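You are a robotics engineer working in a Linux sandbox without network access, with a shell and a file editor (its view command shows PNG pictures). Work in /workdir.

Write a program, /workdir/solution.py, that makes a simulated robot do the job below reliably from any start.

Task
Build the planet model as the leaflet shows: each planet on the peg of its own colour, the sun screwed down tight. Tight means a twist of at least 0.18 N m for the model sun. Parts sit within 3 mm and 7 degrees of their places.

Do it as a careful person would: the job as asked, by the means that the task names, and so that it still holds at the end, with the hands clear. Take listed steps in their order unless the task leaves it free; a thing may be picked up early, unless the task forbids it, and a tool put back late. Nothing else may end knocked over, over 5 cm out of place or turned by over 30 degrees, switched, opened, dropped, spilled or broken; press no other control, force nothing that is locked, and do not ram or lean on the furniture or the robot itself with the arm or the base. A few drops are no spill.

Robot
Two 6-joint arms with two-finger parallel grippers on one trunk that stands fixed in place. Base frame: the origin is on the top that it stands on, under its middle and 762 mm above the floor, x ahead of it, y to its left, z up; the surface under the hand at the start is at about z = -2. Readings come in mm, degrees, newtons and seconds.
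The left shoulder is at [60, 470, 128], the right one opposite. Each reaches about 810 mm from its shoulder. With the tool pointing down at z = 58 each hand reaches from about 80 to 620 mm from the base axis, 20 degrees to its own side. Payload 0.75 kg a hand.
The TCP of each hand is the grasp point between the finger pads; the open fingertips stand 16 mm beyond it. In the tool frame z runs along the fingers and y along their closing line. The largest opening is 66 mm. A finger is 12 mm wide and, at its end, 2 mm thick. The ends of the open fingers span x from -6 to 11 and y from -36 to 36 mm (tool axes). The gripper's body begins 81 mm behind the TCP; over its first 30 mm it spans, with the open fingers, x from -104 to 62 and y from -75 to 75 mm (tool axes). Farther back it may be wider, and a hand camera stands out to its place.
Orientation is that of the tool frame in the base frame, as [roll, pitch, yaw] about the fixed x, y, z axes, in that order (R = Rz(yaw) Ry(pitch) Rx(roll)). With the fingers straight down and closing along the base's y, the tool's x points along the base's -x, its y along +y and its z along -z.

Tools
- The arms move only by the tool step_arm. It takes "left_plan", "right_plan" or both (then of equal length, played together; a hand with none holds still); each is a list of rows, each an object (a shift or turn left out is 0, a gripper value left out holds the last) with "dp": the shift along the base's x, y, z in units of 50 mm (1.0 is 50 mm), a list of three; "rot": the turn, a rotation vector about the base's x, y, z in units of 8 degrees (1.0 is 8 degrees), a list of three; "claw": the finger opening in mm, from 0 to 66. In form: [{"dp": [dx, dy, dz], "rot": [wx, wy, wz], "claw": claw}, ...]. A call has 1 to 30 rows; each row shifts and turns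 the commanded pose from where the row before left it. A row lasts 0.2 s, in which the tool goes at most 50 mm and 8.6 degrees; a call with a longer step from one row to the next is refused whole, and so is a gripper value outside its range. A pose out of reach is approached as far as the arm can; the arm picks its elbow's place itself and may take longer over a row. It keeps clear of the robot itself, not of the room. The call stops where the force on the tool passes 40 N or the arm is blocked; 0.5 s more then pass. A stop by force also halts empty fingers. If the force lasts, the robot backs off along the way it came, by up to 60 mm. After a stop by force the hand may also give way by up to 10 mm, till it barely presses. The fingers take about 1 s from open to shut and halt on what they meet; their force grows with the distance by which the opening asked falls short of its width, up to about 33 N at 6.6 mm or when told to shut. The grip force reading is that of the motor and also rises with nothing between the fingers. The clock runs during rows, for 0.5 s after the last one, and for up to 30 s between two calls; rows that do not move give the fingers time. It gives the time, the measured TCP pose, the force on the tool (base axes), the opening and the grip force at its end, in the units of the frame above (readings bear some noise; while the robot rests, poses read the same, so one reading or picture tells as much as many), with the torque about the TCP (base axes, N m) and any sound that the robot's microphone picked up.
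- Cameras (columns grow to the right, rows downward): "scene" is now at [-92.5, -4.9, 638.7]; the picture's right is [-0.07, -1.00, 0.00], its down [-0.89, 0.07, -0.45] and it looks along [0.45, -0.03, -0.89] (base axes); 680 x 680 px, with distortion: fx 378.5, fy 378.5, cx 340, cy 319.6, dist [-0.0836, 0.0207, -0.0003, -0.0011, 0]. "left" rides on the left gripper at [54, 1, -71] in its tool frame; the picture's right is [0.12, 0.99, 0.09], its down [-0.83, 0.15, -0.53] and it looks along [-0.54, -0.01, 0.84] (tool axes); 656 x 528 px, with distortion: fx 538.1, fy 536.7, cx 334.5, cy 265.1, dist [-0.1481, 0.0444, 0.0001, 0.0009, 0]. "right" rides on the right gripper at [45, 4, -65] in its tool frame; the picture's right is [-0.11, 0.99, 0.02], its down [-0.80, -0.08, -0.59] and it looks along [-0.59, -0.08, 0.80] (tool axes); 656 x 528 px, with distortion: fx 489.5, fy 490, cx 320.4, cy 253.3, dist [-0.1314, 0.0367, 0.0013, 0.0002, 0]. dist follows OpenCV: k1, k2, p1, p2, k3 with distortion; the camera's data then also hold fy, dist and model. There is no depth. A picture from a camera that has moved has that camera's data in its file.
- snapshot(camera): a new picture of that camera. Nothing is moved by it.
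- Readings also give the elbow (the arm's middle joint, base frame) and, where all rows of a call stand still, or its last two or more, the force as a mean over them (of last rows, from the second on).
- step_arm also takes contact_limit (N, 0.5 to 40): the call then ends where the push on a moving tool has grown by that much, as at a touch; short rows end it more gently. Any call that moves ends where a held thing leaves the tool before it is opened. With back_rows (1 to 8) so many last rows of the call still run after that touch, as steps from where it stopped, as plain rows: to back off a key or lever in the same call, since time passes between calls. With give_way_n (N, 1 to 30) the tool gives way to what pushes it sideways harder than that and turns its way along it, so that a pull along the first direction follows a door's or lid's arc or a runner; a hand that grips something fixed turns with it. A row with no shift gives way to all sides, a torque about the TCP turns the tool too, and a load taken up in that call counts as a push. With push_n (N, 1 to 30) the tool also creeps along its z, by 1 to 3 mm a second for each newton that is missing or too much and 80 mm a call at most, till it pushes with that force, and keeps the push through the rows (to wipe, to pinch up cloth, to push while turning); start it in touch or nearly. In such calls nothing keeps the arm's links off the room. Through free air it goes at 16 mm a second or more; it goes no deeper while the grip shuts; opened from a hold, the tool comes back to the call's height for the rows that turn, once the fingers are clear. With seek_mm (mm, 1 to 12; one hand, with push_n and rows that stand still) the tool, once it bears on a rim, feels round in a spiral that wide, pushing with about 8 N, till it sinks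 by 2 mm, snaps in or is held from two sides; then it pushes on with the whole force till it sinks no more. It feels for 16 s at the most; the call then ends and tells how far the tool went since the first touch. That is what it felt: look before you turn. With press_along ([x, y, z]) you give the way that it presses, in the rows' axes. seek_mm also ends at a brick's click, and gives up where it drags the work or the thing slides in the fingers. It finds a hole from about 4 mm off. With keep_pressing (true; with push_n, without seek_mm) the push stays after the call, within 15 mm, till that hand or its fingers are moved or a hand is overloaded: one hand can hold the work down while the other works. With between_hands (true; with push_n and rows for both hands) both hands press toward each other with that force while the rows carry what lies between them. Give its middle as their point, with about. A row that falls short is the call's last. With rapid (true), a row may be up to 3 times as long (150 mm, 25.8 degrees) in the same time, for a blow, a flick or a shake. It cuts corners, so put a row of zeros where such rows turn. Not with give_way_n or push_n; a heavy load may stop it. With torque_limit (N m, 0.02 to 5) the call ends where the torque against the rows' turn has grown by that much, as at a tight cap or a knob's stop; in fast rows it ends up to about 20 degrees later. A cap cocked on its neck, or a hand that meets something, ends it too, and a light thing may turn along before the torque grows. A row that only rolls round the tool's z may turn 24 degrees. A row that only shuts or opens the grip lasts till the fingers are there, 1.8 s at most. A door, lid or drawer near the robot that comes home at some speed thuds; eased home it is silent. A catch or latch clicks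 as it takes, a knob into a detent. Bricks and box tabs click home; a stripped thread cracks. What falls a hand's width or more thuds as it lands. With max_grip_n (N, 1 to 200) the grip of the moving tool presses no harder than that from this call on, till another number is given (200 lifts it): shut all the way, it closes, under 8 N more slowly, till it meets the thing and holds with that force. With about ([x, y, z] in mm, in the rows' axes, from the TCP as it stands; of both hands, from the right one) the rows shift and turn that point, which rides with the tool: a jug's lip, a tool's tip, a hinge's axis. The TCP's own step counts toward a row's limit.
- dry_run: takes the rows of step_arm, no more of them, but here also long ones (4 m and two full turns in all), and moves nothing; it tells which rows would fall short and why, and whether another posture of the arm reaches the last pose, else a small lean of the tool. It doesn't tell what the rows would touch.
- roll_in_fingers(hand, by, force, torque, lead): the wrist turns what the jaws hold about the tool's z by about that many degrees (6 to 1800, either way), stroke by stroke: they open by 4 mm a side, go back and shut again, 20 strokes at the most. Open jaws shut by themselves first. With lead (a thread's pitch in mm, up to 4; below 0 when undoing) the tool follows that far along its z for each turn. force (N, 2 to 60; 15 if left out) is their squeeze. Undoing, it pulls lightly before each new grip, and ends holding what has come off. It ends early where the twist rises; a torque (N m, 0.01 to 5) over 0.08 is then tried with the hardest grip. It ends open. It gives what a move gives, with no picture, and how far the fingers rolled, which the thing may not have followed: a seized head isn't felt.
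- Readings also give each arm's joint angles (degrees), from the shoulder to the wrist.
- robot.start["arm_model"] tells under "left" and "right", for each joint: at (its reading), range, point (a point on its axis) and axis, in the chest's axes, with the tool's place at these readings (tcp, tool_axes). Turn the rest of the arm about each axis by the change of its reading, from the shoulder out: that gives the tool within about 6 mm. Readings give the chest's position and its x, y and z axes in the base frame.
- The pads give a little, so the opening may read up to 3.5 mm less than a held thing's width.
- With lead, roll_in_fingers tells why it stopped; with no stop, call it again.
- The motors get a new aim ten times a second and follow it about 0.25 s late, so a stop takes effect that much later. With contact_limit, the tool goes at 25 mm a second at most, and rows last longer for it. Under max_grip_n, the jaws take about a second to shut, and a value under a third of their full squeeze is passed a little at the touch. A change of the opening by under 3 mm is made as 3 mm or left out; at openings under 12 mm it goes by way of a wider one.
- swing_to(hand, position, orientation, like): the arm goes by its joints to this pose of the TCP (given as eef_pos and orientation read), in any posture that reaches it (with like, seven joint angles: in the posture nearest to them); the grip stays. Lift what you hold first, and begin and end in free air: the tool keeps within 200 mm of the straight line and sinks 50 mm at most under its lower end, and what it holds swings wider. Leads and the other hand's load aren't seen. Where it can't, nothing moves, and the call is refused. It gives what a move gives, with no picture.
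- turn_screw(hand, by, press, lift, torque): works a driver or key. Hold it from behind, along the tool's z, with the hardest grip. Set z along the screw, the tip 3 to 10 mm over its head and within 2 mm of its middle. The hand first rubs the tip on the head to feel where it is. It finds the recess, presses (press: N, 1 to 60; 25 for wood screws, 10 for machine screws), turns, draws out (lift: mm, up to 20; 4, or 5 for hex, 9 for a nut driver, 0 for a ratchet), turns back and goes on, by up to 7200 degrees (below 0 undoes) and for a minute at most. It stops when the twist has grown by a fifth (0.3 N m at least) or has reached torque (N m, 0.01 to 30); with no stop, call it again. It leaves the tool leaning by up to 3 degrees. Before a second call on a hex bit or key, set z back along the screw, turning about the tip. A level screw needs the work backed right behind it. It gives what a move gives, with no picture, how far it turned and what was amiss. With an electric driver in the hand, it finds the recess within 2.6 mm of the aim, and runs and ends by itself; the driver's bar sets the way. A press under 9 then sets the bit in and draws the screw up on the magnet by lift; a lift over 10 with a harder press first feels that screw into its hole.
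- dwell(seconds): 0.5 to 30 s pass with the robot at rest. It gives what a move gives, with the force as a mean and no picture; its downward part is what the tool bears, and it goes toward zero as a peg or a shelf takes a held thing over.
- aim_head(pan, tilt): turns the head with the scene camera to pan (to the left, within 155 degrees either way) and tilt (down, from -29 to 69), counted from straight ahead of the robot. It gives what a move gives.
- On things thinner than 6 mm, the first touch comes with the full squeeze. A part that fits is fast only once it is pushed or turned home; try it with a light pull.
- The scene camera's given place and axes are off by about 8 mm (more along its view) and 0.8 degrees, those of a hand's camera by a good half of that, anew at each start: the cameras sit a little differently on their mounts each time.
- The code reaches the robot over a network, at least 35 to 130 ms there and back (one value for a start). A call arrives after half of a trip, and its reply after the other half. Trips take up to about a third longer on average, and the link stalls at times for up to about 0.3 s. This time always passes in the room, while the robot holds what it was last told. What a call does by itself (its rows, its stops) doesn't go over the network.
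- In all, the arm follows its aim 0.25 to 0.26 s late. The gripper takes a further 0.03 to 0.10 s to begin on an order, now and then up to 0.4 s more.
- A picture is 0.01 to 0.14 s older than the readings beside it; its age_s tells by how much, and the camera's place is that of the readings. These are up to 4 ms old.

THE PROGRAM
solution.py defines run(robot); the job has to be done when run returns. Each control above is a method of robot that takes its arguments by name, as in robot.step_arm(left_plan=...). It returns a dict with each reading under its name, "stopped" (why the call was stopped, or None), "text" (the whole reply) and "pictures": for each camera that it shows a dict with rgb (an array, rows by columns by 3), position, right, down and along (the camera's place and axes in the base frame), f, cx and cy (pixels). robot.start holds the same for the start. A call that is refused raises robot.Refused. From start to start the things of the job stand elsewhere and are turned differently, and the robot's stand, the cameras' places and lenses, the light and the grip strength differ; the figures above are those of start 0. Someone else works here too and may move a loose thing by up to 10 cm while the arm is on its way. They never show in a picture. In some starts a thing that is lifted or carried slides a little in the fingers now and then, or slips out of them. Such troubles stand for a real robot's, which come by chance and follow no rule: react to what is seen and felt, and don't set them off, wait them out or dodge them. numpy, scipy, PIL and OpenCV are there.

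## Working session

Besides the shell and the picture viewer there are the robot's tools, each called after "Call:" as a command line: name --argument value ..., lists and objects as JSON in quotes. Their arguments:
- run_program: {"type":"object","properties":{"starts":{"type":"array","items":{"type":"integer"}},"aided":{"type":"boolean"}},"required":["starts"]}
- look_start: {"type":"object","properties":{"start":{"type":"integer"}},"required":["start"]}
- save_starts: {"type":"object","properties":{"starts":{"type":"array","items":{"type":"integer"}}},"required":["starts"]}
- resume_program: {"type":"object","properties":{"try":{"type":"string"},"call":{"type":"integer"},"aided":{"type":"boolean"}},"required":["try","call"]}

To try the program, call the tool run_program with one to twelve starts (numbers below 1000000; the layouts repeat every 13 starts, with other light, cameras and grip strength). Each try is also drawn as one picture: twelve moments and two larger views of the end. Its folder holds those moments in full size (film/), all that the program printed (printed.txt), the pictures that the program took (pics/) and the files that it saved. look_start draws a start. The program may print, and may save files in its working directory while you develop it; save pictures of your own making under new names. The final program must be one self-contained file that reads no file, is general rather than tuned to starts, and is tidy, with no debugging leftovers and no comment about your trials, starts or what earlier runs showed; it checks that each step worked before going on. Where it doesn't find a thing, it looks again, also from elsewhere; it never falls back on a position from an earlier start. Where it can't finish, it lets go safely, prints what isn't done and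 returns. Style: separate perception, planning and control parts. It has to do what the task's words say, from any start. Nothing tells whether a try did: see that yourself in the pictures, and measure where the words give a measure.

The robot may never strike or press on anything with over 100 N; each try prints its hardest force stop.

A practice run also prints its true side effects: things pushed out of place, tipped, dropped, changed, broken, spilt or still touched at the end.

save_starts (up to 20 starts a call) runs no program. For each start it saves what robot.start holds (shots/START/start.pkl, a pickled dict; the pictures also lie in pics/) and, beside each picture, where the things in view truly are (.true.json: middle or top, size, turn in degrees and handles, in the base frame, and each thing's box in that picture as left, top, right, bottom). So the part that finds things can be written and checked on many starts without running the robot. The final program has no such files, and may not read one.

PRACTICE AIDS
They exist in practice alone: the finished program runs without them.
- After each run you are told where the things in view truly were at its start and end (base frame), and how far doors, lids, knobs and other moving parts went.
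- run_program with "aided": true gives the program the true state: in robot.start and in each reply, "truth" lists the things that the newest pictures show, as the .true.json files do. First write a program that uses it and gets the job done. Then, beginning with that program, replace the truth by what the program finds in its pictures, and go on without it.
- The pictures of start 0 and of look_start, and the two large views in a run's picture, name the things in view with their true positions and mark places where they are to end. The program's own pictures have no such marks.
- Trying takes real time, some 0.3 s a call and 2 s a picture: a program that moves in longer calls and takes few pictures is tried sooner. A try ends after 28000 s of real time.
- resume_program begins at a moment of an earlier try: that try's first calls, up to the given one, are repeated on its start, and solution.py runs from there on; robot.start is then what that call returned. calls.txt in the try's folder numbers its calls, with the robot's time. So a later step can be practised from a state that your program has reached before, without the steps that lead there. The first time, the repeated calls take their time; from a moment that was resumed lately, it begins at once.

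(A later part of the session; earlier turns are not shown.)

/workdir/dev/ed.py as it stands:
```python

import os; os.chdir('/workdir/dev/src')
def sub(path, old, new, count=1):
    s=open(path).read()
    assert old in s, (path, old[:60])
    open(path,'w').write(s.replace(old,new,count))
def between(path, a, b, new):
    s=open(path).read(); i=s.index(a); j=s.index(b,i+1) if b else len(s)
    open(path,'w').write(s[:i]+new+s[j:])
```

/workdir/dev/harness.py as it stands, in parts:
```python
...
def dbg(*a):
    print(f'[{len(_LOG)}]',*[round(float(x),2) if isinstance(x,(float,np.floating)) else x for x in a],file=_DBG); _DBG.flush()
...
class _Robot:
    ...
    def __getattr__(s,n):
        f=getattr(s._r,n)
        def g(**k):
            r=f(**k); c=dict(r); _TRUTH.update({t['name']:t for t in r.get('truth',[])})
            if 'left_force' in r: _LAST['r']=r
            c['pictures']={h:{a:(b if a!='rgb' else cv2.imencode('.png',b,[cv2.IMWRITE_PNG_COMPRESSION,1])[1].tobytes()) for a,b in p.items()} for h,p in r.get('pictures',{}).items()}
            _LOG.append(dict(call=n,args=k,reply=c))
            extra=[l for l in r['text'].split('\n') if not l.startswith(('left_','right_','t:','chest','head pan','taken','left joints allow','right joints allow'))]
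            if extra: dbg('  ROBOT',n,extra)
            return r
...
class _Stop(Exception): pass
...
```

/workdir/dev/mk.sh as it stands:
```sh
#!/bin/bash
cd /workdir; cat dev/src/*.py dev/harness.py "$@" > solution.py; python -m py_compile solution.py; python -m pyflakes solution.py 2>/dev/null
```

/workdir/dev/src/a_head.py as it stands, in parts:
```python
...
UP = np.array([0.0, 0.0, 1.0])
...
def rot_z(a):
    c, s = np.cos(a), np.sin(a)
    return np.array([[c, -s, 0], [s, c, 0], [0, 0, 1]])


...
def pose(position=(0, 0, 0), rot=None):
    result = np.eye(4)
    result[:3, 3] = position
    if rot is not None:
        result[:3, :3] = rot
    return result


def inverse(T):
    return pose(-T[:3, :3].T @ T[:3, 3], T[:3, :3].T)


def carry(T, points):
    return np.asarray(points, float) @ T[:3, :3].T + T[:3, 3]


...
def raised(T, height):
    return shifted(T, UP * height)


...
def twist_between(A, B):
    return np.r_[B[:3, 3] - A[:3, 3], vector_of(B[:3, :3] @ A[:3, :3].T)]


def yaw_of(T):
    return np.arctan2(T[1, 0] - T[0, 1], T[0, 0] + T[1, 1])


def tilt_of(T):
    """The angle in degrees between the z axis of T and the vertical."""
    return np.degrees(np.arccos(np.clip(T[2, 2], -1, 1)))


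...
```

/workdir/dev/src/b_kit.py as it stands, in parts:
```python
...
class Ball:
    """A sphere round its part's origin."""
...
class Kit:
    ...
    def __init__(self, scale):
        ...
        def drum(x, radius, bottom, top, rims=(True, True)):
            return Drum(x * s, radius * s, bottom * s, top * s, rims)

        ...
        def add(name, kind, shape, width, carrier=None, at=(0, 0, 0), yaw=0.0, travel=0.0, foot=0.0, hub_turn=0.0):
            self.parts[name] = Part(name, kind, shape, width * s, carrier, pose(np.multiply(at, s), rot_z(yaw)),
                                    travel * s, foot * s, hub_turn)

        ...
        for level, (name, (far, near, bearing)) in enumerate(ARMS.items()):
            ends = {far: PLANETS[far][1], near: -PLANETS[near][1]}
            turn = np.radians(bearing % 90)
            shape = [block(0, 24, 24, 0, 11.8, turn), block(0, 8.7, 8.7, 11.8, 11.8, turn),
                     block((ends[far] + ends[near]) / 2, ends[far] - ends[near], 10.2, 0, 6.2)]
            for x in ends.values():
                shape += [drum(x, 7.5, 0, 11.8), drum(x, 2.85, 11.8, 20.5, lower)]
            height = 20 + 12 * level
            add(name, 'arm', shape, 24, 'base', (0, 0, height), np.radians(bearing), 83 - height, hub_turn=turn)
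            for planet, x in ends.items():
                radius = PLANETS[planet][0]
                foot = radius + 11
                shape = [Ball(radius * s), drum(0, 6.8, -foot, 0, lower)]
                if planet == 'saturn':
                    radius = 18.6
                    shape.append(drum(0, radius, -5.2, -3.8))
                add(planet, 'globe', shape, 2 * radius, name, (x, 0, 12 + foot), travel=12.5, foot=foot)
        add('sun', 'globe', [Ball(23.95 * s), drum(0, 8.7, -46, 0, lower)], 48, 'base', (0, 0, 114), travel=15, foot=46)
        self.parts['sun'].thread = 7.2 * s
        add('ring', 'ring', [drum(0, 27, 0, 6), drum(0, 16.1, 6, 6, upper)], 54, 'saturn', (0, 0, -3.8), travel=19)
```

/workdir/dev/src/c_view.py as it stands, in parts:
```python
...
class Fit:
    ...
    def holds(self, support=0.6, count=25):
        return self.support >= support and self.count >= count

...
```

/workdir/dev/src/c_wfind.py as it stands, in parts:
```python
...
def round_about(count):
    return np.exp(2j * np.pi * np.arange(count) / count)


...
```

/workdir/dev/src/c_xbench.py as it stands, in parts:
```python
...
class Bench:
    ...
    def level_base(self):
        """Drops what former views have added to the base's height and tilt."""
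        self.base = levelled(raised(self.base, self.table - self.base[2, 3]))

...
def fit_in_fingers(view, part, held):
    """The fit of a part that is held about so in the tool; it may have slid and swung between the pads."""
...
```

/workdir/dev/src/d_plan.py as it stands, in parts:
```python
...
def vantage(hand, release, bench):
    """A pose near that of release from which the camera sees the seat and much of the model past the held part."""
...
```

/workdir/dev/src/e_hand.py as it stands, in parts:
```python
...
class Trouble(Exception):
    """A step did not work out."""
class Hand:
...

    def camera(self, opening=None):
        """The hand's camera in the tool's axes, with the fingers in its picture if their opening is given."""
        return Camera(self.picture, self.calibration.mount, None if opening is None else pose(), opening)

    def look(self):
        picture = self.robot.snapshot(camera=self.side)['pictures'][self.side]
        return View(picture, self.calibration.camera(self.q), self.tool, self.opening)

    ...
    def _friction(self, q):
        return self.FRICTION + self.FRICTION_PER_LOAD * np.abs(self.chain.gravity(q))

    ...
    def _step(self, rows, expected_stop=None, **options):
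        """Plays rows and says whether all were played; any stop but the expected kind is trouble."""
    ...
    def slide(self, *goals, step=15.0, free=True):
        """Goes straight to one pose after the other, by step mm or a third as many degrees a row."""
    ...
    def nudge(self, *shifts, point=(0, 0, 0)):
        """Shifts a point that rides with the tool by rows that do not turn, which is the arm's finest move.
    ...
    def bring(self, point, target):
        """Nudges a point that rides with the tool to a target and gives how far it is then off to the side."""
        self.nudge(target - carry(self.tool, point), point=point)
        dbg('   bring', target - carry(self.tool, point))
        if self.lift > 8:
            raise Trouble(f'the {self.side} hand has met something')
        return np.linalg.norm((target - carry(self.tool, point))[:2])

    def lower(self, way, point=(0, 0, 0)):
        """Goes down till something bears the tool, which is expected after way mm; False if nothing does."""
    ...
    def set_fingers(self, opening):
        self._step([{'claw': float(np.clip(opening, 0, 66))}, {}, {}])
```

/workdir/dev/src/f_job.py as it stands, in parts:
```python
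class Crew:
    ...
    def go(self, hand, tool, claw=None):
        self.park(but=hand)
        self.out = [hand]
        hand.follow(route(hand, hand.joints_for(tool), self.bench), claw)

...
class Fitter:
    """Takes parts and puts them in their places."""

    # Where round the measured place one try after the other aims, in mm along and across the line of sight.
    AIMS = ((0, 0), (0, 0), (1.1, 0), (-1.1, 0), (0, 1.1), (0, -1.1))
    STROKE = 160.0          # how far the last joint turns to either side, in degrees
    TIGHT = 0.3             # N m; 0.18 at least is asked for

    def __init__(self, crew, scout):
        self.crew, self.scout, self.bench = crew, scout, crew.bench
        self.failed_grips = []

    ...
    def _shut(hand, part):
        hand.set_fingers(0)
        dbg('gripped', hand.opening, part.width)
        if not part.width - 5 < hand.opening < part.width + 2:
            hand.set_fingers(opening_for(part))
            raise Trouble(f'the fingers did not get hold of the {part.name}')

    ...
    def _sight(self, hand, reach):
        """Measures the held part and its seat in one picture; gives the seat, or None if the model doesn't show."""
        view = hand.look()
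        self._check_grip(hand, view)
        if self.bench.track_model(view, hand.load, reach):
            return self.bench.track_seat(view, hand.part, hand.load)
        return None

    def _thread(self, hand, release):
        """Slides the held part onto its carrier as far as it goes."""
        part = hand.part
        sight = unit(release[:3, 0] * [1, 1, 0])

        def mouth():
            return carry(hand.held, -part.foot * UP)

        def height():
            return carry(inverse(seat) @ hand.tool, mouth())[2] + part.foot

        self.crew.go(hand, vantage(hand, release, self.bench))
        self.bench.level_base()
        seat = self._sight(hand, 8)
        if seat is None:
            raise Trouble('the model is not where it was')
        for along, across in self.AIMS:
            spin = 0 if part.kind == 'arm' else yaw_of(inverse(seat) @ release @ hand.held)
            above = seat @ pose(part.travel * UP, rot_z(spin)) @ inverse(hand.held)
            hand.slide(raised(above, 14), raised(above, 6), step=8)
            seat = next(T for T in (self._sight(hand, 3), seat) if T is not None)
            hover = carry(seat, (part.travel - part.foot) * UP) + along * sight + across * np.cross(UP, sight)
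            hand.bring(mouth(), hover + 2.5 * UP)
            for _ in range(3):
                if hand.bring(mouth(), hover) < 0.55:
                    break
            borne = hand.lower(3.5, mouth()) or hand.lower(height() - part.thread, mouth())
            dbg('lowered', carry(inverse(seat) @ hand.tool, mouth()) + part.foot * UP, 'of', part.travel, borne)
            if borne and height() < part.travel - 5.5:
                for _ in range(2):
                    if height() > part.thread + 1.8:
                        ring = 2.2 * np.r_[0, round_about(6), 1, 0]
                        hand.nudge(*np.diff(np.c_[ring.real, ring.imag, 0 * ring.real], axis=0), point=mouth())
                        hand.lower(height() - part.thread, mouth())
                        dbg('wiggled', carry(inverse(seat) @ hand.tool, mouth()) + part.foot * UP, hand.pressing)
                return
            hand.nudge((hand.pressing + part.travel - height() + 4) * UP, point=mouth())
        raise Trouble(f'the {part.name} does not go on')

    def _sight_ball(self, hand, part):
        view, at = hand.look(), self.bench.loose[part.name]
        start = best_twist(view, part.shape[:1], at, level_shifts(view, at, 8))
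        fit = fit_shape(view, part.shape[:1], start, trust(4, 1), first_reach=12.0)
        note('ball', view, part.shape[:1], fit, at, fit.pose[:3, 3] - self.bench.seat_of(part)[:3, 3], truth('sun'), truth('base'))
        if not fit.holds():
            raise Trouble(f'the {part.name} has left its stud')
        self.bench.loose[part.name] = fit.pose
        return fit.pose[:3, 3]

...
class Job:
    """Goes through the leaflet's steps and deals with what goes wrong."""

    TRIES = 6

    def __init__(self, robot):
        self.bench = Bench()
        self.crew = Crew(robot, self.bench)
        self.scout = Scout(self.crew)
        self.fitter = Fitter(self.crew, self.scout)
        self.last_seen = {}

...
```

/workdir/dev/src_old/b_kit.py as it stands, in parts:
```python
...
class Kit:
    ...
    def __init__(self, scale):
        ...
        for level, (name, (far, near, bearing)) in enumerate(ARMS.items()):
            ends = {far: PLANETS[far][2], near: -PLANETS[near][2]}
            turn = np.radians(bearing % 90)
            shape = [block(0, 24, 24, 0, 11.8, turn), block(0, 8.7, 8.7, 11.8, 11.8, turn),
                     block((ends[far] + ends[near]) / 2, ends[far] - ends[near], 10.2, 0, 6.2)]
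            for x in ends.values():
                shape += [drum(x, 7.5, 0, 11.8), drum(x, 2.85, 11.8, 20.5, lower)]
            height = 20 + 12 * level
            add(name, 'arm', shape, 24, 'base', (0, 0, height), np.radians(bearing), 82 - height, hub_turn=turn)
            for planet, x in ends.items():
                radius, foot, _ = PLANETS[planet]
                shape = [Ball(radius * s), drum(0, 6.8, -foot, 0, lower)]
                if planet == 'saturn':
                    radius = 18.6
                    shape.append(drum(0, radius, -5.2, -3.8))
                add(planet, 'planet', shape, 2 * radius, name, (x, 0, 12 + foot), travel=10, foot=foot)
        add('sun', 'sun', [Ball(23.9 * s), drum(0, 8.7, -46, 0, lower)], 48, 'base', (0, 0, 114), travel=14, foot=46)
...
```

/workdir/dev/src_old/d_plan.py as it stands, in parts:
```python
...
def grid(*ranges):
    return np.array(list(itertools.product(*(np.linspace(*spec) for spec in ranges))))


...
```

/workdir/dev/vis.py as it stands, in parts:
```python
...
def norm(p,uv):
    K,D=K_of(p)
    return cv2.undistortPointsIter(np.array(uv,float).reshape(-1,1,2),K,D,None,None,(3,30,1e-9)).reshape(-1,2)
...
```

```bash
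cd /workdir; cat dev/src/c_view.py
```

```text
# ======================================================================================
# Perception
# ======================================================================================

class Camera:
    """A camera at one pose; that of a hand knows where the fingers are in its picture."""

    def __init__(self, picture, camera=None, tool=None, opening=None):
        self.matrix = np.array([[picture['f'], 0, picture['cx']],
                                [0, picture.get('fy', picture['f']), picture['cy']], [0, 0, 1.0]])
        self.distortion = np.array(picture.get('dist', np.zeros(5)), float)
        self.camera = stated_pose(picture) if camera is None else camera
        self.tool, self.opening = tool, opening
        self.free = np.ones(np.shape(picture['rgb'])[:2], np.uint8)
        if tool is not None:
            self._mask_fingers()

    @property
    def eye(self):
        return self.camera[:3, 3]

    def _mask_fingers(self):
        for side in (-1, 1):
            sections = [finger_section(z, side, self.opening, 0.7) for z in np.linspace(FINGER_TIP + 0.7, -50, 12)]
            for near, far in zip(sections, sections[1:]):
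                corners = self.project(carry(self.tool, np.vstack([near, far])))
                cv2.fillConvexPoly(self.free, cv2.convexHull(np.round(corners).astype(np.int32)), 0)
        self.free = cv2.erode(self.free, np.ones((5, 5), np.uint8))

    def project(self, points):
        local = (np.atleast_2d(points) - self.eye) @ self.camera[:3, :3]
        x, y = (local[:, :2] / np.maximum(local[:, 2:], 1.0)).T
        k1, k2, p1, p2, k3 = self.distortion
        r2 = np.minimum(x * x + y * y, 3.0)
        radial = 1 + r2 * (k1 + r2 * (k2 + r2 * k3))
        bent = np.c_[x * radial + 2 * p1 * x * y + p2 * (r2 + 2 * x * x),
                     y * radial + 2 * p2 * x * y + p1 * (r2 + 2 * y * y)]
        pixels = bent * np.diag(self.matrix)[:2] + self.matrix[:2, 2]
        pixels[local[:, 2] < 1.0] = -1e4
        return np.clip(pixels, -1e4, 1e4)

    def rays(self, pixels):
        flat = cv2.undistortPointsIter(np.array(pixels, float).reshape(-1, 1, 2), self.matrix, self.distortion,
                                       None, None, (cv2.TERM_CRITERIA_COUNT, 20, 0)).reshape(-1, 2)
        return unit(np.c_[flat, np.ones(len(flat))] @ self.camera[:3, :3].T)

    def on_plane(self, pixels, height):
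        rays = self.rays(pixels)
        return self.eye + rays * ((height - self.eye[2]) / np.minimum(rays[:, 2:], -0.02))

    def pixel_size(self, point):
        """How many mm a pixel spans at a point."""
        return np.linalg.norm(point - self.eye, axis=-1) / self.matrix[0, 0]

    def frames(self, pixels, border=3):
        """Which pixels lie in the picture."""
        return np.all((pixels >= border) & (pixels < np.array(self.free.shape[::-1]) - border - 1), axis=1)

    def shows(self, pixels):
        """Which pixels lie in the picture and off the fingers."""
        u, v = np.clip(np.round(pixels), 0, np.array(self.free.shape[::-1]) - 1).astype(int).T
        return self.frames(pixels) & (self.free[v, u] > 0)

    def sees(self, points):
        """Which points lie in the picture and not behind a finger."""
        pixels = self.project(points)
        between = self.tool is not None and np.abs(carry(inverse(self.tool), points)[:, 1]) < self.opening / 2 - 1
        return self.shows(pixels) | (self.frames(pixels) & between)

    def pixel_rates(self, points, origin):
        """How the points' pixels change with a twist about origin: an array of n x 2 x 6."""
        here = self.project(points)
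        by_shift = np.stack([(self.project(points + 0.01 * axis) - here) / 0.01 for axis in np.eye(3)], axis=2)
        return np.concatenate([by_shift, np.cross((points - origin)[:, None, :], by_shift)], axis=2)


class View(Camera):
    """One picture with its camera."""

    OPPONENTS = np.float32([[0.12, 0.23, 0.04], [0.45, -0.55, 0.1], [0.25, 0.4, -0.65]])

    def __init__(self, picture, camera=None, tool=None, opening=None):
        super().__init__(picture, camera, tool, opening)
        self.rgb = np.asarray(picture['rgb'], np.uint8)
        self.features = cv2.GaussianBlur(self.rgb @ self.OPPONENTS.T, (0, 0), 0.9)

    @cached_property
    def tint(self):
        """Each pixel's colour against that of the wood in the picture, which takes out the camera's colour cast."""
        logs = np.log(cv2.GaussianBlur(self.rgb.astype(np.float32), (0, 0), 0.8) + 12)
        chroma = logs[..., ::2] - logs[..., 1:2]
        wood = (self.free > 0) & (chroma[..., 0] > chroma[..., 1] + 0.05) & (self.rgb[..., 1] > 60)
        return chroma - np.median(chroma[wood], axis=0) if wood.any() else chroma

    @cached_property
    def edges(self):
        return edge_field(self.features)

    def sample(self, image, pixels):
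        """The image's values at an array of pixels with two leading axes."""
        pixels = np.asarray(pixels, np.float32)
        return cv2.remap(image, pixels[..., 0], pixels[..., 1], cv2.INTER_LINEAR, borderMode=cv2.BORDER_REPLICATE)


def stated_pose(picture):
    u, _, v = np.linalg.svd(np.c_[picture['right'], picture['down'], picture['along']])
    return pose(picture['position'], u @ v)


def doubled(directions):
    """Directions, given as complex numbers, as pairs in which opposite directions are the same."""
    square = directions ** 2
    return np.stack([square.real, square.imag], axis=-1).astype(np.float32)


def edge_field(features):
    """The doubled direction across the edge at each pixel; its length nears 1 on clear edges."""
    field = doubled(cv2.Sobel(features, -1, 1, 0) + 1j * cv2.Sobel(features, -1, 0, 1)).sum(axis=2) / 64
    return field / (np.linalg.norm(field, axis=2, keepdims=True) + 2.0)


# ---- The stars on the base -----------------------------------------------------------

def blueness(rgb):
    red, _, blue = np.moveaxis(cv2.GaussianBlur(rgb.astype(np.float32), (0, 0), 0.8), 2, 0)
    return (blue - red) / (blue + red + 10)


def star_spots(view):
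    """Light spots wholly surrounded by something bluer, as rows of column, row and area.

    Glare bleaches the base, so several levels of blueness are tried.
    """
    tint = blueness(view.rgb)
    rows, columns = tint.shape
    taken = np.zeros(tint.shape, bool)
    spots = []
    for level in (0.12, 0.2, 0.04, -0.04, -0.12):
        blue = tint > level
        _, labels, boxes, _ = cv2.connectedComponentsWithStats((~blue).astype(np.uint8))
        for index in np.flatnonzero((boxes[:, 4] >= 8) & (boxes[:, 4] <= 9000)):
            left, top, width, height, _ = boxes[index]
            if min(left, top, columns - left - width, rows - top - height) < 4:
                continue
            window = np.s_[top - 4:top + height + 4, left - 4:left + width + 4]
            spot = (labels[window] == index).astype(np.uint8)
            near = cv2.dilate(spot, np.ones((5, 5))) > 0
            around = (cv2.dilate(spot, np.ones((9, 9))) > 0) & ~near & blue[window]
            if taken[window][spot > 0].any() or not around.any():
                continue
            red = view.rgb[window][..., 0].astype(float)
            dark, light = np.median(red[around]), np.percentile(red[spot > 0], 90)
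            if light < 1.25 * dark + 20:
                continue
            weight = np.clip(((red - dark) / (light - dark) - 0.25) / 0.5, 0, 1) * near
            v, u = np.mgrid[window]
            spots.append((np.average(u, weights=weight), np.average(v, weights=weight), weight.sum()))
            taken[window] |= weight > 0.5
    return np.array(spots).reshape(-1, 3)


def match_stars(view, spots, stars, table, yaw):
    """A rough level pose of the base that lays its stars on the spots, or None."""
    if len(spots) < 5:
        return None
    seen = view.on_plane(spots[np.argsort(-spots[:, 2])[:40], :2], table + stars[0, 2]) @ [1, 1j, 0]
    known = stars @ [1, 1j, 0]
    pairs = [(i, j) for i, j in itertools.combinations(range(min(len(seen), 18)), 2)
             if 25 < abs(seen[i] - seen[j]) < 135]
    if not pairs:
        return None
    i, j, a, b = np.array([pair + (a, b) for pair in pairs for a, b in itertools.permutations(range(16), 2)]).T
    turn = (seen[j] - seen[i]) / (known[b] - known[a])
    shift = seen[i] - turn * known[a]
    likely = (np.abs(np.abs(turn) - 1) < 0.17) & (np.abs(wrap(np.angle(turn) - yaw)) <= np.pi / 4 + 0.02)
    if not likely.any():
        return None
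    turn, shift = turn[likely], shift[likely]
    misses = np.abs((turn[:, None] * known + shift[:, None])[:, :, None] - seen).min(axis=2)
    scores = np.exp(-(misses / 3) ** 2).sum(axis=1)
    best = scores.argmax()
    if scores[best] < 4.4:
        return None
    guess = turn[best] * known + shift[best]
    pixels = view.project(np.c_[guess.real, guess.imag, table + stars[:, 2]])
    return pose([shift[best].real, shift[best].imag, table], rot_z(np.angle(turn[best]))), pixels, misses[best] < 4


def locate_by_stars(view, kit, former, doubt):
    """The base's pose and the number of stars that agree with it, or None.

    The base is level and as high as in its former pose; doubt gives how far (mm, radians) the view may belie
    that. Its pattern repeats every quarter turn, so the turn nearest to the former one is given.
    """
    spots = star_spots(view)
    rough = match_stars(view, spots, kit.stars, former[2, 3], yaw_of(former))
    if rough is None:
        return None
    start, pixels, used = rough
    prior = np.diag(1 / np.array([1e3, 1e3, doubt[0], doubt[1], doubt[1], 10.0]) ** 2)
    T = start
    for tolerance in (None, None, None, 6.0, 3.0, 1.5, 1.0, 0.7, 0.7):
        points = carry(T, kit.stars)
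        expected = view.project(points)
        if tolerance is not None:
            pixels = expected
        distances = np.linalg.norm(pixels[:, None] - spots[None, :, :2], axis=2)
        weight = used * 1.0 if tolerance is None else 1 / (1 + (distances.min(axis=1) / tolerance) ** 4) ** 2
        miss = (spots[distances.argmin(axis=1), :2] - expected).ravel()
        rates = view.pixel_rates(points, T[:3, 3]).reshape(-1, 6)
        weighted = rates.T * np.repeat(weight, 2) / 0.15 ** 2
        T = nudged(T, np.linalg.solve(weighted @ rates + prior, weighted @ miss + prior @ twist_between(T, start)))
    agreeing = int((distances.min(axis=1) < 0.8).sum())
    return (T, agreeing) if agreeing >= 5 else None


# ---- Calibration of a hand and its camera --------------------------------------------

class Calibration:
    """Relates an arm's joint readings to where its tool and camera truly are."""

    SPREAD = np.r_[np.radians([0.7, 1.0, 1.0, 2.5, 2.5, 2.5]),    # joint offsets
                   np.radians([0.05, 0.2, 0.15, 0.15]),           # sag of joints 2 to 5, per N m
                   4.0, 4.0, 5.0, np.radians([0.3, 0.3, 0.3])]    # the camera on its bracket

    def __init__(self, chain, stated_mount, values=None):
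        self.chain = chain
        self.stated_mount = stated_mount
        self.values = np.zeros(len(self.SPREAD)) if values is None else values
        self.mount = nudged(stated_mount, self.values[10:])
        self.frame = pose()

    def error(self, q):
        return self.values[:6] + np.r_[0, self.values[6:10], 0] * self.chain.gravity(q)

    def tool(self, q):
        return self.frame @ self.chain.forward(q + self.error(q))

    def camera(self, q):
        return self.tool(q) @ self.mount

    def readings_for(self, tool, spare=3.0):
        """The joint readings at which the tool truly has this pose, or None if it can't."""
        true = self.chain.backward(inverse(self.frame) @ tool, 0.5)
        if true is None:
            return None
        q = true - self.error(true - self.error(true))
        check = self.chain.backward(self.chain.forward(q), spare)
        return q if check is not None and np.allclose(check, q, atol=1e-3) else None


def fit_calibration(calibration, sightings, scale_spread):
    """Fits a calibration to sightings (joint readings, pose of the base in the camera) of the resting base.

    Gives the calibration, the base's pose, the factor on the kit's size and each sighting's miss in mm.
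    """
    first = levelled(calibration.camera(sightings[-1][0]) @ sightings[-1][1])
    spread = np.r_[Calibration.SPREAD, 50.0, 50.0, 30.0, 1.0, scale_spread]
    noise = np.r_[0.35, 0.35, 0.35, np.radians([0.1, 0.1, 0.1])]

    def unpack(x):
        x = x * spread
        return (Calibration(calibration.chain, calibration.stated_mount, x[:16]),
                nudged(first, np.r_[x[16:19], 0, 0, x[19]]), 1 + x[20])

    def misses(x):
        trial, base, factor = unpack(x)
        return np.array([twist_between(base, trial.camera(q) @ pose(seen[:3, 3] * factor, seen[:3, :3]))
                         for q, seen in sightings])

    best = least_squares(lambda x: np.r_[(misses(x) / noise).ravel(), x], np.zeros(len(spread)), method='lm').x
    return *unpack(best), np.linalg.norm(misses(best) / noise * noise[0], axis=1)


# ---- Fitting a shape to the edges in pictures ----------------------------------------

@dataclass
class Fit:
    pose: np.ndarray
    support: float          # the share of the visible outline that lies on an edge
    count: int              # how many outline points were visible

    def holds(self, support=0.6, count=25):
        return self.support >= support and self.count >= count

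    def merit(self):
        return self.count * (self.support - 0.45)


def visible_outline(view, shape, T, others=()):
    """The shape's outline as far as the view shows it: points, their pixels and the pixels' normals."""
    eye = carry(inverse(T), view.eye)
    local, along = joined([solid.outline(eye) for solid in shape])
    points = carry(T, local)
    pixels = view.project(points)
    step = view.project(carry(T, local + 0.05 * along)) - pixels
    keep = view.sees(points)
    keep[keep] = ~hidden_by(shape, eye, local[keep], -0.15) & ~hidden_by(others, view.eye, points[keep], 0.5)
    return points[keep], pixels[keep], unit(np.c_[step[:, 1], -step[:, 0]])[keep]


def edge_offsets(view, pixels, normals, reach):
    """For each pixel, the way along its normal to the likeliest edge, and how clear that edge is (0 to 1)."""
    steps = np.arange(-np.ceil(reach) - 2, np.ceil(reach) + 2.1, 0.5)
    line = pixels[:, None] + steps[:, None] * normals[:, None]
    aside = 1.2 * normals[:, None, ::-1] * [1, -1]
    profile = sum(view.sample(view.features, line + k * aside) for k in (-1, 0, 1)) / 3
    slope = np.linalg.norm(profile[:, 2:] - profile[:, :-2], axis=2)
    before, here, after = slope[:, :-2], slope[:, 1:-1], slope[:, 2:]
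    clearness = here ** 2 / (here ** 2 + 1.5 ** 2) * ((here >= before) & (here > after))
    merit = clearness * here ** 0.3 * np.exp(-(steps[2:-2] / reach) ** 2)
    pick = np.arange(len(pixels)), merit.argmax(axis=1)
    bend = np.minimum(before[pick] - 2 * here[pick] + after[pick], -1e-6)
    return steps[2:-2][pick[1]] + np.clip(0.25 * (before[pick] - after[pick]) / bend, -0.5, 0.5), clearness[pick]


def twist_scores(view, shape, T, twists, others=()):
    """For each twist of the pose T, how well it lays the shape's outline on edges, up to 1."""
    points, _, normals = visible_outline(view, shape, T, others)
    if len(points) < 10:
        return np.zeros(len(twists))
    thin = slice(None, None, 1 + len(points) // 250)
    moved = (points[thin] - T[:3, 3]) @ Rotation.from_rotvec(-twists[:, 3:]).as_matrix()
    pixels = view.project((moved + T[:3, 3] + twists[:, None, :3]).reshape(-1, 3)).reshape(len(twists), -1, 2)
    return (view.sample(view.edges, pixels) * doubled(normals[thin] @ [1, 1j])).sum(axis=2).mean(axis=1)


def best_twist(view, shape, T, twists, others=()):
    scores = twist_scores(view, shape, T, twists, others)
    return nudged(T, twists[scores.argmax()]) if scores.any() else T


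def level_shifts(view, T, reach):
    """Twists that shift a pose level by up to reach mm, about two pixels apart."""
    count = min(2 * int(reach / view.pixel_size(T[:3, 3]) / 2) + 3, 61)
    shifts = grid((-reach, reach, count), (-reach, reach, count))
    shifts = shifts[np.linalg.norm(shifts, axis=1) <= reach]
    return np.c_[shifts, np.zeros((len(shifts), 4))]


def turns_about(axis, degrees, step=0.5):
    """Twists that turn a pose about an axis by up to so many degrees."""
    return np.outer(np.radians(np.arange(-degrees, degrees + 0.01, step)), np.r_[0, 0, 0, axis])


def trust(shifts, turns, axes=np.eye(3)):
    """The information matrix of a pose that is in doubt by so many mm along and degrees about the given axes."""
    spread = np.r_[np.broadcast_to(shifts, 3), np.radians(np.broadcast_to(turns, 3))]
    both = np.kron(np.eye(2), axes)
    return both @ np.diag(spread ** -2.0) @ both.T


def fit_shape(view, shape, start, prior, others=(), first_reach=5.0):
    """Refines a shape's pose on the view's edges; prior is the trust in start, others are solids that may hide it."""
    T = start
    for reach in (first_reach, first_reach, 4.0, 3.0, 2.5, 2.0, 1.5, 1.5):
        points, pixels, normals = visible_outline(view, shape, T, others)
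        if not len(points):
            return Fit(start, 0.0, 0)
        offsets, clearness = edge_offsets(view, pixels, normals, reach)
        rates = np.einsum('nk,nkj->nj', normals, view.pixel_rates(points, T[:3, 3]))
        weighted = rates.T * clearness / (1 + (offsets / (0.5 * reach)) ** 2) ** 2
        T = nudged(T, np.linalg.solve(prior + weighted @ rates, prior @ twist_between(T, start) + weighted @ offsets))
    field = view.sample(view.edges, (pixels + offsets[:, None] * normals)[None])[0]
    parallel = (field * doubled(normals @ [1, 1j])).sum(axis=1) > np.maximum(0.85 * np.linalg.norm(field, axis=1), 0.3)
    return Fit(T, float(np.mean((np.abs(offsets) < 1.2) & parallel)), len(points))
```

```bash
cd /workdir; cat dev/src/c_wfind.py; ls runs | tail -12
```

```text
# ---- Finding things whose place is not known -----------------------------------------

def likeness(tint, name):
    """How like a thing's colour the tints are, from 0 to 1. Glare and shade change a tint's strength."""
    own = np.array(TINTS[name])
    nearest = np.clip(tint @ own / (own @ own), 0.65, 1.4)[..., None] * own
    return np.exp(-(np.linalg.norm(tint - nearest, axis=-1) / (0.1 + 0.25 * np.linalg.norm(own))) ** 2)


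def tint_at(view, points):
    pixels = view.project(points)
    pixels = pixels[view.shows(pixels)]
    return np.median(view.sample(view.tint, pixels[None])[0], axis=0) if len(pixels) else np.full(2, 9.0)


def round_about(count):
    return np.exp(2j * np.pi * np.arange(count) / count)


def rectangle(width, length):
    """Points on a rectangle and their normals, as complex numbers."""
    run = np.linspace(-0.45, 0.45, int(min(length, 60)))
    points = np.r_[width / 2 + 1j * length * run, width * run + 0.5j * length]
    normals = np.repeat([1, 1j], len(run))
    return np.r_[points, -points], np.r_[normals, -normals]


def stencil_mean(image, offsets, weights=1.0):
    """For each pixel, the weighted mean of an image at the given offsets (column + 1j * row) from it."""
    half = int(np.abs(offsets).max()) + 1
    kernel = np.zeros((2 * half + 1, 2 * half + 1), np.float32)
    np.add.at(kernel, tuple(np.round([offsets.imag, offsets.real]).astype(int) + half), weights / len(offsets))
    return cv2.filter2D(np.float32(image), -1, kernel, borderType=cv2.BORDER_CONSTANT)


def outline_scores(edges, offsets, normals):
    """For each pixel, how well an outline round it lies on edges, up to 1."""
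    return sum(stencil_mean(edges[..., k], offsets, doubled(normals)[:, k]) for k in (0, 1))


def peaks(scores, count, least):
    """The row and column of the highest local maxima."""
    rows, columns = np.nonzero((scores >= cv2.dilate(scores, np.ones((9, 9)))) & (scores > least))
    order = np.argsort(-scores[rows, columns])[:count]
    return list(zip(rows[order], columns[order]))


class Plane:
    """A square patch of a level plane onto which pictures are laid: x runs along its rows, y down its columns."""

    def __init__(self, centre, half, step):
        x, y = np.meshgrid(*[np.arange(-half, half + step, step)] * 2)
        self.points = np.dstack([x, y, 0 * x]) + centre
        self.step = step

    def lay(self, view, image):
        """A view's image on the plane, and where the view shows the plane."""
        pixels = view.project(self.points.reshape(-1, 3))
        size = self.points.shape[:2]
        return view.sample(image, pixels.reshape(*size, 2)), view.shows(pixels).reshape(size)

    def colour_map(self, views, name):
        laid = [self.lay(view, view.tint) for view in views]
        return sum(likeness(tint, name) * seen for tint, seen in laid) / np.maximum(sum(seen for _, seen in laid), 1)


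def spot_base(view, table):
    """The rough position of the bare base, a blue disc in front of the robot, or None."""
    plane = Plane([240, -40, table + 14], 330, 3)
    blue = plane.colour_map([view], 'base')
    inside = np.outer([30, 45, 58, 66], round_about(40)).ravel()
    scores = stencil_mean(blue, inside / plane.step) - 2 * stencil_mean(blue, 86 * round_about(60) / plane.step)
    return next((plane.points[peak] - 14 * UP for peak in peaks(scores * (plane.points[..., 0] < 480), 1, 0.3)), None)


def spot_rim(view, base, former):
    """The former pose of the base, shifted to where the view shows a circle as wide as its rim, or None."""
    rim = base.shape[0]
    plane = Plane(former[:3, 3] + 2 * rim.half * UP, 230, 1.2)
    features, seen = plane.lay(view, view.features)
    normals = round_about(180)
    scores = outline_scores(edge_field(features) * seen[..., None], rim.radius / plane.step * normals, normals)
    scores *= stencil_mean(plane.colour_map([view], 'base'), 0.85 * rim.radius / plane.step * normals) > 0.08
    return next((pose(plane.points[peak] - 2 * rim.half * UP, former[:3, :3]) for peak in peaks(scores, 1, 0.15)), None)


def spot_tray(views, guess, reach, turn, growth):
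    """The tray whose lilac rim the views show, or None; it is within so many mm, degrees and mm of the guess."""
    plane = Plane(guess.place[:3, 3] + (guess.height - 2) * UP, reach + 190, 2)
    lilac = plane.colour_map(views, 'tray')
    ridges = cv2.GaussianBlur(lilac, (0, 0), 1.5) - cv2.GaussianBlur(lilac, (0, 0), 6)
    near = np.linalg.norm((plane.points - guess.place[:3, 3])[..., :2], axis=2) <= reach
    best, found = 0.04, None
    for degrees, more in grid((-turn, turn, max(turn + 1, 9)), (-growth, growth, growth // 3 * 2 + 1)):
        tray = Tray(pose(rot=rot_z(yaw_of(guess.place) + np.radians(degrees))), guess.length + more, guess.height)
        rim = rectangle(tray.width, tray.length)[0] * np.exp(1j * yaw_of(tray.place))
        scores = stencil_mean(ridges, rim / plane.step) * near
        for peak in peaks(scores, 1, best):
            tray.place[:3, 3] = *plane.points[peak][:2], guess.place[2, 3]
            best, found = scores[peak], tray
    return found


def flat_edges(view, height):
    """A plane that fills the view, and the edges on it."""
    plane = Plane(view.on_plane(view.matrix[:2, 2], height)[0], 240, 0.8)
    features, seen = plane.lay(view, view.features)
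    return plane, edge_field(features) * seen[..., None]


def fit_arm(view, part, T, others, slope):
    """Fits an arm whose hub is about in place and which may lie slope degrees out of level."""
    if slope:
        twists = turns_about(UP, 9, 1)[:, None] + turns_about(T[:3, 1], slope, 2)
        T = best_twist(view, part.shape, T, twists.reshape(-1, 6), others)
    T = best_twist(view, part.shape, T, turns_about(UP, 6), others)
    T = fit_shape(view, part.shape, T, trust(8, (6, 6, 4)), others, 9.0).pose
    return fit_shape(view, part.shape, T, trust(8, (6, 6, 4)), others)


def ends_agree(view, part, T):
    """Whether the colours of an arm's two pegs suit this pose better than the one half a turn round."""
    tints = []
    for boss in part.shape[3::2]:
        rim = 0.75 * boss.radius * round_about(16)
        tints.append(tint_at(view, carry(T, boss.centre + np.c_[rim.real, rim.imag, np.full(16, boss.half)])))
    own = np.array([TINTS[planet] for planet in ARMS[part.name][:2]])
    return np.max(tints) < 9 and (tints[0] - tints[1]) @ (own[0] - own[1]) > 0


def spot_arms(view, parts, table, others):
    """The fits of those of the orbit arms that the view shows whole. An arm is told by its square hub."""
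    top = parts[0].shape[0].half[2] * 2
    plane, edges = flat_edges(view, table + 10 + top)
    side = parts[0].width / plane.step
    offsets, normals = map(np.concatenate, zip(rectangle(side, side), rectangle(0.36 * side, 0.36 * side)))
    turns = round_about(60)[:15]
    scores = np.array([outline_scores(edges, offsets * turn, normals * turn) for turn in turns])
    found = {}
    for part in parts:
        colour = stencil_mean(plane.colour_map([view], part.name), 0.37 * side * round_about(24))
        fits = []
        for row, column in peaks(scores.max(axis=0) * colour, 3, 0.1):
            for quarter in range(4):
                yaw = np.angle(turns[scores[:, row, column].argmax()]) - part.hub_turn + quarter * np.pi / 2
                T = pose(plane.points[row, column] - top * UP, rot_z(yaw))
                fits += [fit_arm(view, part, T, others, slope) for slope in (0, 26)]
        fits = [fit for fit in fits if fit.holds(0.48, 150) and ends_agree(view, part, fit.pose)]
        if fits:
            found[part.name] = max(fits, key=lambda fit: fit.support)
    return found


def spot_ring(view, parts, table, others):
    """The fit of the ring if the view shows it."""
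    part, = parts
    plane, edges = flat_edges(view, table + 15)
    normals = round_about(90)
    scores = np.minimum(*(outline_scores(edges, solid.radius / plane.step * normals, normals) for solid in part.shape))
    fits = [fit_shape(view, part.shape, pose(plane.points[peak] - 6 * UP), trust(10, 5), others)
            for peak in peaks(scores, 4, 0.12)]
    band = 0.4 * part.width * round_about(24)
    fits = [fit for fit in fits if fit.holds(0.65, 110) and abs(fit.pose[2, 3] - table - 15) < 25
            and likeness(tint_at(view, carry(fit.pose, np.c_[band.real, band.imag, np.full(24, 6)])), 'ring') > 0.2]
    return {part.name: max(fits, key=lambda fit: fit.support)} if fits else {}


def ball_tint(view, centre, radius):
    disc = np.outer([0.3, 0.55, 0.7, 0.82], round_about(12)).ravel() * radius
    return tint_at(view, centre + np.c_[disc.real, disc.imag] @ view.camera[:3, :2].T)


def round_things(view):
    """The outermost circles in the view, each as the fit of a ball with a radius of 10 mm."""
    normals, edges = round_about(120), view.edges * view.free[..., None]
    circles = []
    for radius in 11 * 1.05 ** np.arange(40):
        scores = outline_scores(edges, radius * normals, normals)
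        circles += [(scores[peak], radius, np.array(peak[::-1], float)) for peak in peaks(scores, 12, 0.28)]
    fits, taken = [], []
    for _, radius, pixel in sorted(circles, key=lambda circle: -circle[0] * circle[1] ** 0.7):
        if any(np.linalg.norm(pixel - other) < max(radius, size) for other, size in taken):
            continue
        rays = view.rays([pixel, pixel + [radius, 0], pixel - [radius, 0]])
        centre = view.eye + rays[0] * 20 / np.linalg.norm(rays[1] - rays[2])
        fit = fit_shape(view, [Ball(10)], pose(centre), trust(20, 1), first_reach=2.5)
        if fit.holds(0.45, 55):
            fits.append(fit)
            taken.append((pixel, radius))
    return fits


def spot_balls(view, parts, table, others):
    """The rough fits of those balls of sun and planets that the view shows. They are told by size and colour."""
    known = [solid for solid in others if 5 < getattr(solid.solid, 'radius', 0) < 30]
    options = []
    for index, fit in enumerate(round_things(view)):
        sight = fit.pose[:3, 3] - view.eye
        if hidden_by(known, view.eye, view.eye + 900 * unit([sight]), 0.0).any():
            continue
        tint = ball_tint(view, fit.pose[:3, 3], 10)
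        for part in parts:
            heights = view.eye[2] + sight[2] / 10 * np.array([part.width / 2, part.shape[0].radius])
            standing = table + Tray.FLOOR + part.foot
            seen = np.clip(standing, *np.sort(heights))
            height = np.clip(seen, table + part.shape[0].radius, standing + 5)
            merit = fit.support * likeness(tint, part.name) * np.exp(-((seen - height) / 22) ** 2)
            height = np.average([height, standing], weights=[1, ((view.eye[2] - table) / 180) ** 4])
            centre = view.eye + sight * (height - view.eye[2]) / sight[2]
            options.append((merit, index, part.name, Fit(pose(centre), merit, fit.count)))
    found, used = {}, set()
    for merit, index, name, fit in sorted(options, key=lambda option: -option[0]):
        if merit > 0.22 and index not in used:
            used.add(index)
            found.setdefault(name, fit)
    return found


SPOTTERS = {'arm': spot_arms, 'ring': spot_ring, 'globe': spot_balls}


def lie_of(part, sightings, others):
    """The fit of a globe that may stand or lie, from views paired with its ball's rough centre in each."""
    rays = [unit(centre - view.eye) for view, centre in sightings]
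    weights = [np.eye(3) - 0.97 * np.outer(ray, ray) for ray in rays]
    middle = np.linalg.solve(sum(weights), sum(w @ centre for w, (_, centre) in zip(weights, sightings)))
    turns = [np.eye(3)] + [part.lying(azimuth) @ rot_y(-further) for azimuth in np.angle(round_about(24))
                           for further in np.radians([0, 25, 50])]

    def fits(turn):
        return [fit_shape(view, part.shape, pose(view.eye + ray * (ray @ (middle - view.eye)), turn),
                          trust(3, 6 if turn[2, 2] < 1 else 2), others, 7.0) for ray, (view, _) in zip(rays, sightings)]

    return max(max(map(fits, turns), key=lambda group: sum(map(Fit.merit, group))), key=Fit.merit)

011_start27
011_start32
012_start5
013_start5
014_start0
014_start11
014_start5
014_start7
015_start7
016_start7
017_start7
018_start7
```

```bash
cd /workdir; cat > /tmp/e.py <<'EOF'
exec(open('/workdir/dev/ed.py').read())
sub('b_kit.py','drum(0, 6.8, -foot','drum(0, 6.95, -foot')
sub('b_kit.py',"""        add('sun', 'globe', [Ball(23.95 * s), drum(0, 8.7, -46, 0, lower)], 48, 'base', (0, 0, 114), travel=15, foot=46)
""","""        shape = [Ball(23.95 * s), drum(0, 8.75, -46, 0, lower)]
        add('sun', 'globe', shape, 48, 'base', (0, 0, 114), travel=15, foot=46)
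""")
sub('b_kit.py','travel=12.5','travel=11.5')
sub('b_kit.py','83 - height','82 - height')
s=open('d_plan.py').read().rstrip('\n')+'''


class Aim:
    """A belief of how far a peg lies from where it is seen; each miss makes the places round it less likely."""

    PLACES = grid((-3, 3, 25), (-3, 3, 25), (0, 0, 1))

    def __init__(self):
        self.belief = (1 + np.sum(self.PLACES ** 2, axis=1) / 2.5) ** -3

    def _nearness(self, place, reach):
        return np.exp(-np.sum((self.PLACES - place)[:, :2] ** 2, axis=1) / reach ** 2)

    def missed(self, place):
        self.belief *= 1 - 0.85 * self._nearness(place, 0.75)

    def best(self):
        return max(self.PLACES, key=lambda place: self.belief @ self._nearness(place, 0.9))

'''
open('d_plan.py','w').write(s)
sub('e_hand.py','''    def camera(self, opening=None):''','''    @property
    def mouth(self):
        """Where the hole in the underside of the held part is, in the tool's axes."""
        return carry(self.held, -self.part.foot * UP)

    def camera(self, opening=None):''')
sub('e_hand.py','''        self._step([{'claw': float(np.clip(opening, 0, 66))}, {}, {}])
''','''        self._step([{'claw': float(np.clip(opening, 0, 66))}, {}, {}])
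        if opening:
            self.aim = np.clip(self.aim, self.q - self._friction(self.q), self.q + self._friction(self.q))
''')
between('f_job.py','    # Where round the measured','    STROKE','')
between('f_job.py','    def _thread','    def _sight_ball','''    def _thread(self, hand, release):
        """Slides the held part onto its carrier as far as it goes."""
        part, aim = hand.part, Aim()
        self.crew.go(hand, vantage(hand, release, self.bench))
        self.bench.level_base()
        seat = self._sight(hand, 8)
        if seat is None:
            raise Trouble('the model is not where it was')
        for _ in range(10):
            spin = 0 if part.kind == 'arm' else yaw_of(inverse(seat) @ release @ hand.held)
            above = seat @ pose(part.travel * UP, rot_z(spin)) @ inverse(hand.held)
            if np.linalg.norm(twist_between(release, above)[3:5]) > np.radians(12):
                raise Trouble(f'the {part.name} has swung between the fingers')
            hand.slide(raised(above, 14), raised(above, 6), step=8)
            seat = next(T for T in (self._sight(hand, 3), seat) if T is not None)
            hover = carry(seat, (part.travel - part.foot) * UP + aim.best())
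            hand.bring(hand.mouth, hover + 2.5 * UP)
            for _ in range(4):
                if hand.bring(hand.mouth, hover) < 0.45:
                    break
            dbg('hover', self._off_seat(hand, seat), 'aim', aim.best())
            if self._sink(hand, seat):
                return
            aim.missed(self._off_seat(hand, seat))
            hand.nudge((hand.pressing + part.travel - self._off_seat(hand, seat)[2] + 4) * UP, point=hand.mouth)
        raise Trouble(f'the {part.name} does not go on')

    @staticmethod
    def _off_seat(hand, seat):
        """How far the underside of the held part is from its place."""
        return carry(inverse(seat) @ hand.tool, hand.mouth) + hand.part.foot * UP

    def _sink(self, hand, seat):
        """Lowers the held part, with a wiggle if it sticks on the way; False if it has not found its peg."""
        part = hand.part

        def height():
            return self._off_seat(hand, seat)[2]

        borne = hand.lower(2.5, hand.mouth) or hand.lower(height() - part.thread, hand.mouth)
        dbg('lowered', self._off_seat(hand, seat), 'of', part.travel, borne)
        if not borne or height() > part.travel - 4.5:
            return False
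        for _ in range(2):
            if height() > part.thread + 1.8:
                ring = 2.2 * np.r_[0, round_about(6), 1, 0]
                hand.nudge(*np.diff(np.c_[ring.real, ring.imag, 0 * ring.real], axis=0), point=hand.mouth)
                hand.lower(height() - part.thread, hand.mouth)
                dbg('wiggled', self._off_seat(hand, seat), hand.pressing)
        fit = fit_in_fingers(hand.look(), part, hand.held)
        if fit.holds(0.5):
            hand.held = inverse(hand.tool) @ fit.pose
        dbg('checked', self._off_seat(hand, seat), tilt_of(hand.tool @ hand.held))
        return height() < part.travel - 4 and np.linalg.norm(self._off_seat(hand, seat)[:2]) < 5

''')
sub('f_job.py','''part.width - 5 < hand.opening''','''0.8 * part.width - 2.5 < hand.opening''')
sub('f_job.py','TRIES = 6','TRIES = 9')
sub('../harness.py','''        def g(**k):
''','''        def g(**k):
            if len(_LOG)>globals().get('CAP',1100): raise _Stop()
''')
EOF
python /tmp/e.py; dev/mk.sh; dev/d.sh 015_start7 | grep -E "=====|lowered|wiggled|RESULT|TROUBLE|gripped" | cut -c1-170
```

```text
[1] ===== sun t 304.9 real 285 cpu 1
[10] gripped 45.5 47.93
[19] lowered [-0.41 -0.19 13.01] of 14.98 True
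[31] lowered [-4.51 -2.22 12.48] of 14.98 True
[39] lowered [0.44 0.37 13.11] of 14.98 True
[47] lowered [-2.11 -0.99 12.09] of 14.98 True
[56] lowered [-3.21 -0.22 12.32] of 14.98 True
[67] lowered [-0.1 0.76 5.45] of 14.98 True
[72] RESULT sun [-1 -0.2 5.7] yaw -0.0 tilt [-1 -0.6] <sun [239 -19 108] y-4 t0> <base [239 -19 38] y-46 t0>
[78] gripped 44.0 47.93
[86] gripped 42.2 47.93
[87] TROUBLE the fingers did not get hold of the sun
[100] gripped 44.0 47.93
[108] gripped 43.8 47.93
[116] gripped 44.4 47.93
[124] gripped 43.6 47.93
[132] gripped 43.1 47.93
[140] gripped 42.9 47.93
[141] TROUBLE the fingers did not get hold of the sun
[158] gripped 43.8 47.93
[171] ===== mercury t 614.9 real 682 cpu 21
[179] gripped 16.1 17.78
[191] lowered [-0.31 0.3 0.94] of 12.48 True
[196] RESULT mercury [-0.4 0.2 0.9] yaw -0.0 tilt [0.6 -0.8] <mercury [200 -14 81] y0 t0> <base [240 -15 38] y-47 t0>
[196] ===== venus t 653.5 real 728 cpu 26
[204] gripped 19.8 21.77
[215] lowered [0.5 0.18 0.38] of 12.48 True
[220] RESULT venus [0.8 -0.4 1.7] yaw -0.0 tilt [-0.2 -0.5] <venus [289 -16 83] y-57 t0> <base [240 -15 38] y-47 t0>
[220] ===== earth t 691.9 real 777 cpu 32
[228] gripped 20.2 22.77
[239] lowered [-0.99 -0.78 5.07] of 12.48 True
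[241] wiggled [-1.07 -1.04 4.55] 6.63
[243] wiggled [-1.46 -1.18 3.9] 7.95
[248] RESULT earth [-0.8 -0.8 1] yaw -0.0 tilt [2.7 2.4] <earth [238 41 72] y-109 t0> <base [238 -15 38] y-45 t0>
[248] ===== mars t 741.9 real 850 cpu 38
[256] gripped 16.7 19.77
[267] lowered [0.51 0.27 10.16] of 12.48 True
[273] lowered [0.44 0.29 10.09] of 12.48 True
[283] lowered [0.74 -0.22 1.51] of 12.48 True
[288] RESULT mars [0.3 -0.1 0.7] yaw 0.0 tilt [-4.1 1.5] <mars [236 -84 70] y-25 t0> <base [238 -17 38] y-46 t0>
[288] ===== jupiter t 802.0 real 932 cpu 45
[296] gripped 35.9 37.75
[305] lowered [0.37 -1.22 9.3] of 12.48 True
[313] lowered [0.66 -0.76 9.43] of 12.48 True
[322] lowered [-0.05 0.04 0.12] of 12.48 True
[327] RESULT jupiter [-0.5 0.1 1.3] yaw -0.0 tilt [-1 -2] <jupiter [290 -73 68] y24 t0> <base [238 -17 38] y-47 t0>
[327] ===== saturn t 857.9 real 1015 cpu 52
[335] gripped 34.8 37.15
[346] lowered [0.53 -0.2 10.08] of 12.48 True
[357] lowered [-0.25 0.09 1.05] of 12.48 True
[362] RESULT saturn [0.4 -0.6 0.8] yaw 0.0 tilt [0.8 1.6] <saturn [176 52 64] y179 t0> <base [238 -17 38] y-47 t0>
[362] ===== uranus t 910.6 real 1084 cpu 58
[370] gripped 25.7 27.76
[379] lowered [-1.12 -0.25 10.2] of 12.48 True
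[391] lowered [-0.12 -0.13 2.13] of 12.48 True
[393] wiggled [0 -0.2 1.26] 5.51
[398] RESULT uranus [0.7 0.5 1.1] yaw 0.0 tilt [-2.5 0.9] <uranus [307 47 51] y91 t0> <base [238 -17 38] y-47 t0>
[398] ===== neptune t 965.8 real 1180 cpu 64
[406] gripped 24.2 26.76
[415] lowered [-1.3 -0.83 10.33] of 12.48 True
[421] lowered [-0.85 -0.63 10.08] of 12.48 True
[429] lowered [0.85 0.8 2.17] of 12.48 True
[431] wiggled [0.85 0.58 1.92] 6.12
[433] wiggled [0.87 0.46 1.7] 8.17
[438] RESULT neptune [0.3 -0.8 1] yaw 0.0 tilt [-2.7 -3.4] <neptune [162 -87 50] y37 t0> <base [238 -17 38] y-47 t0>
[438] ===== ring t 1026.3 real 1293 cpu 71
[447] gripped 52.8 53.93
[460] lowered [0.08 1.73 0.66] of 18.97 True
[465] RESULT ring [0.7 0.6 1.2] yaw 0.0 tilt [0 0] <ring [176 51 70] y40 t0> <base [238 -17 38] y-47 t0>
```

```bash
cd /workdir; cat > /tmp/e.py <<'EOF'
exec(open('/workdir/dev/ed.py').read())
sub('b_kit.py','travel=11.5','travel=12.5')
sub('b_kit.py','82 - height','83 - height')
sub('b_kit.py','travel=15, foot','travel=15.5, foot')
sub('f_job.py','part.travel - 4.5','part.travel - 5.5')
sub('f_job.py','part.travel - 4 and','part.travel - 5 and')
sub('f_job.py','''            if self._sink(hand, seat):
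                return
            aim.missed(self._off_seat(hand, seat))
''','''            tried = self._off_seat(hand, seat)
            if self._sink(hand, seat):
                return
            aim.missed(tried)
''')
EOF
python /tmp/e.py; dev/mk.sh
```

```text
(no output)
```

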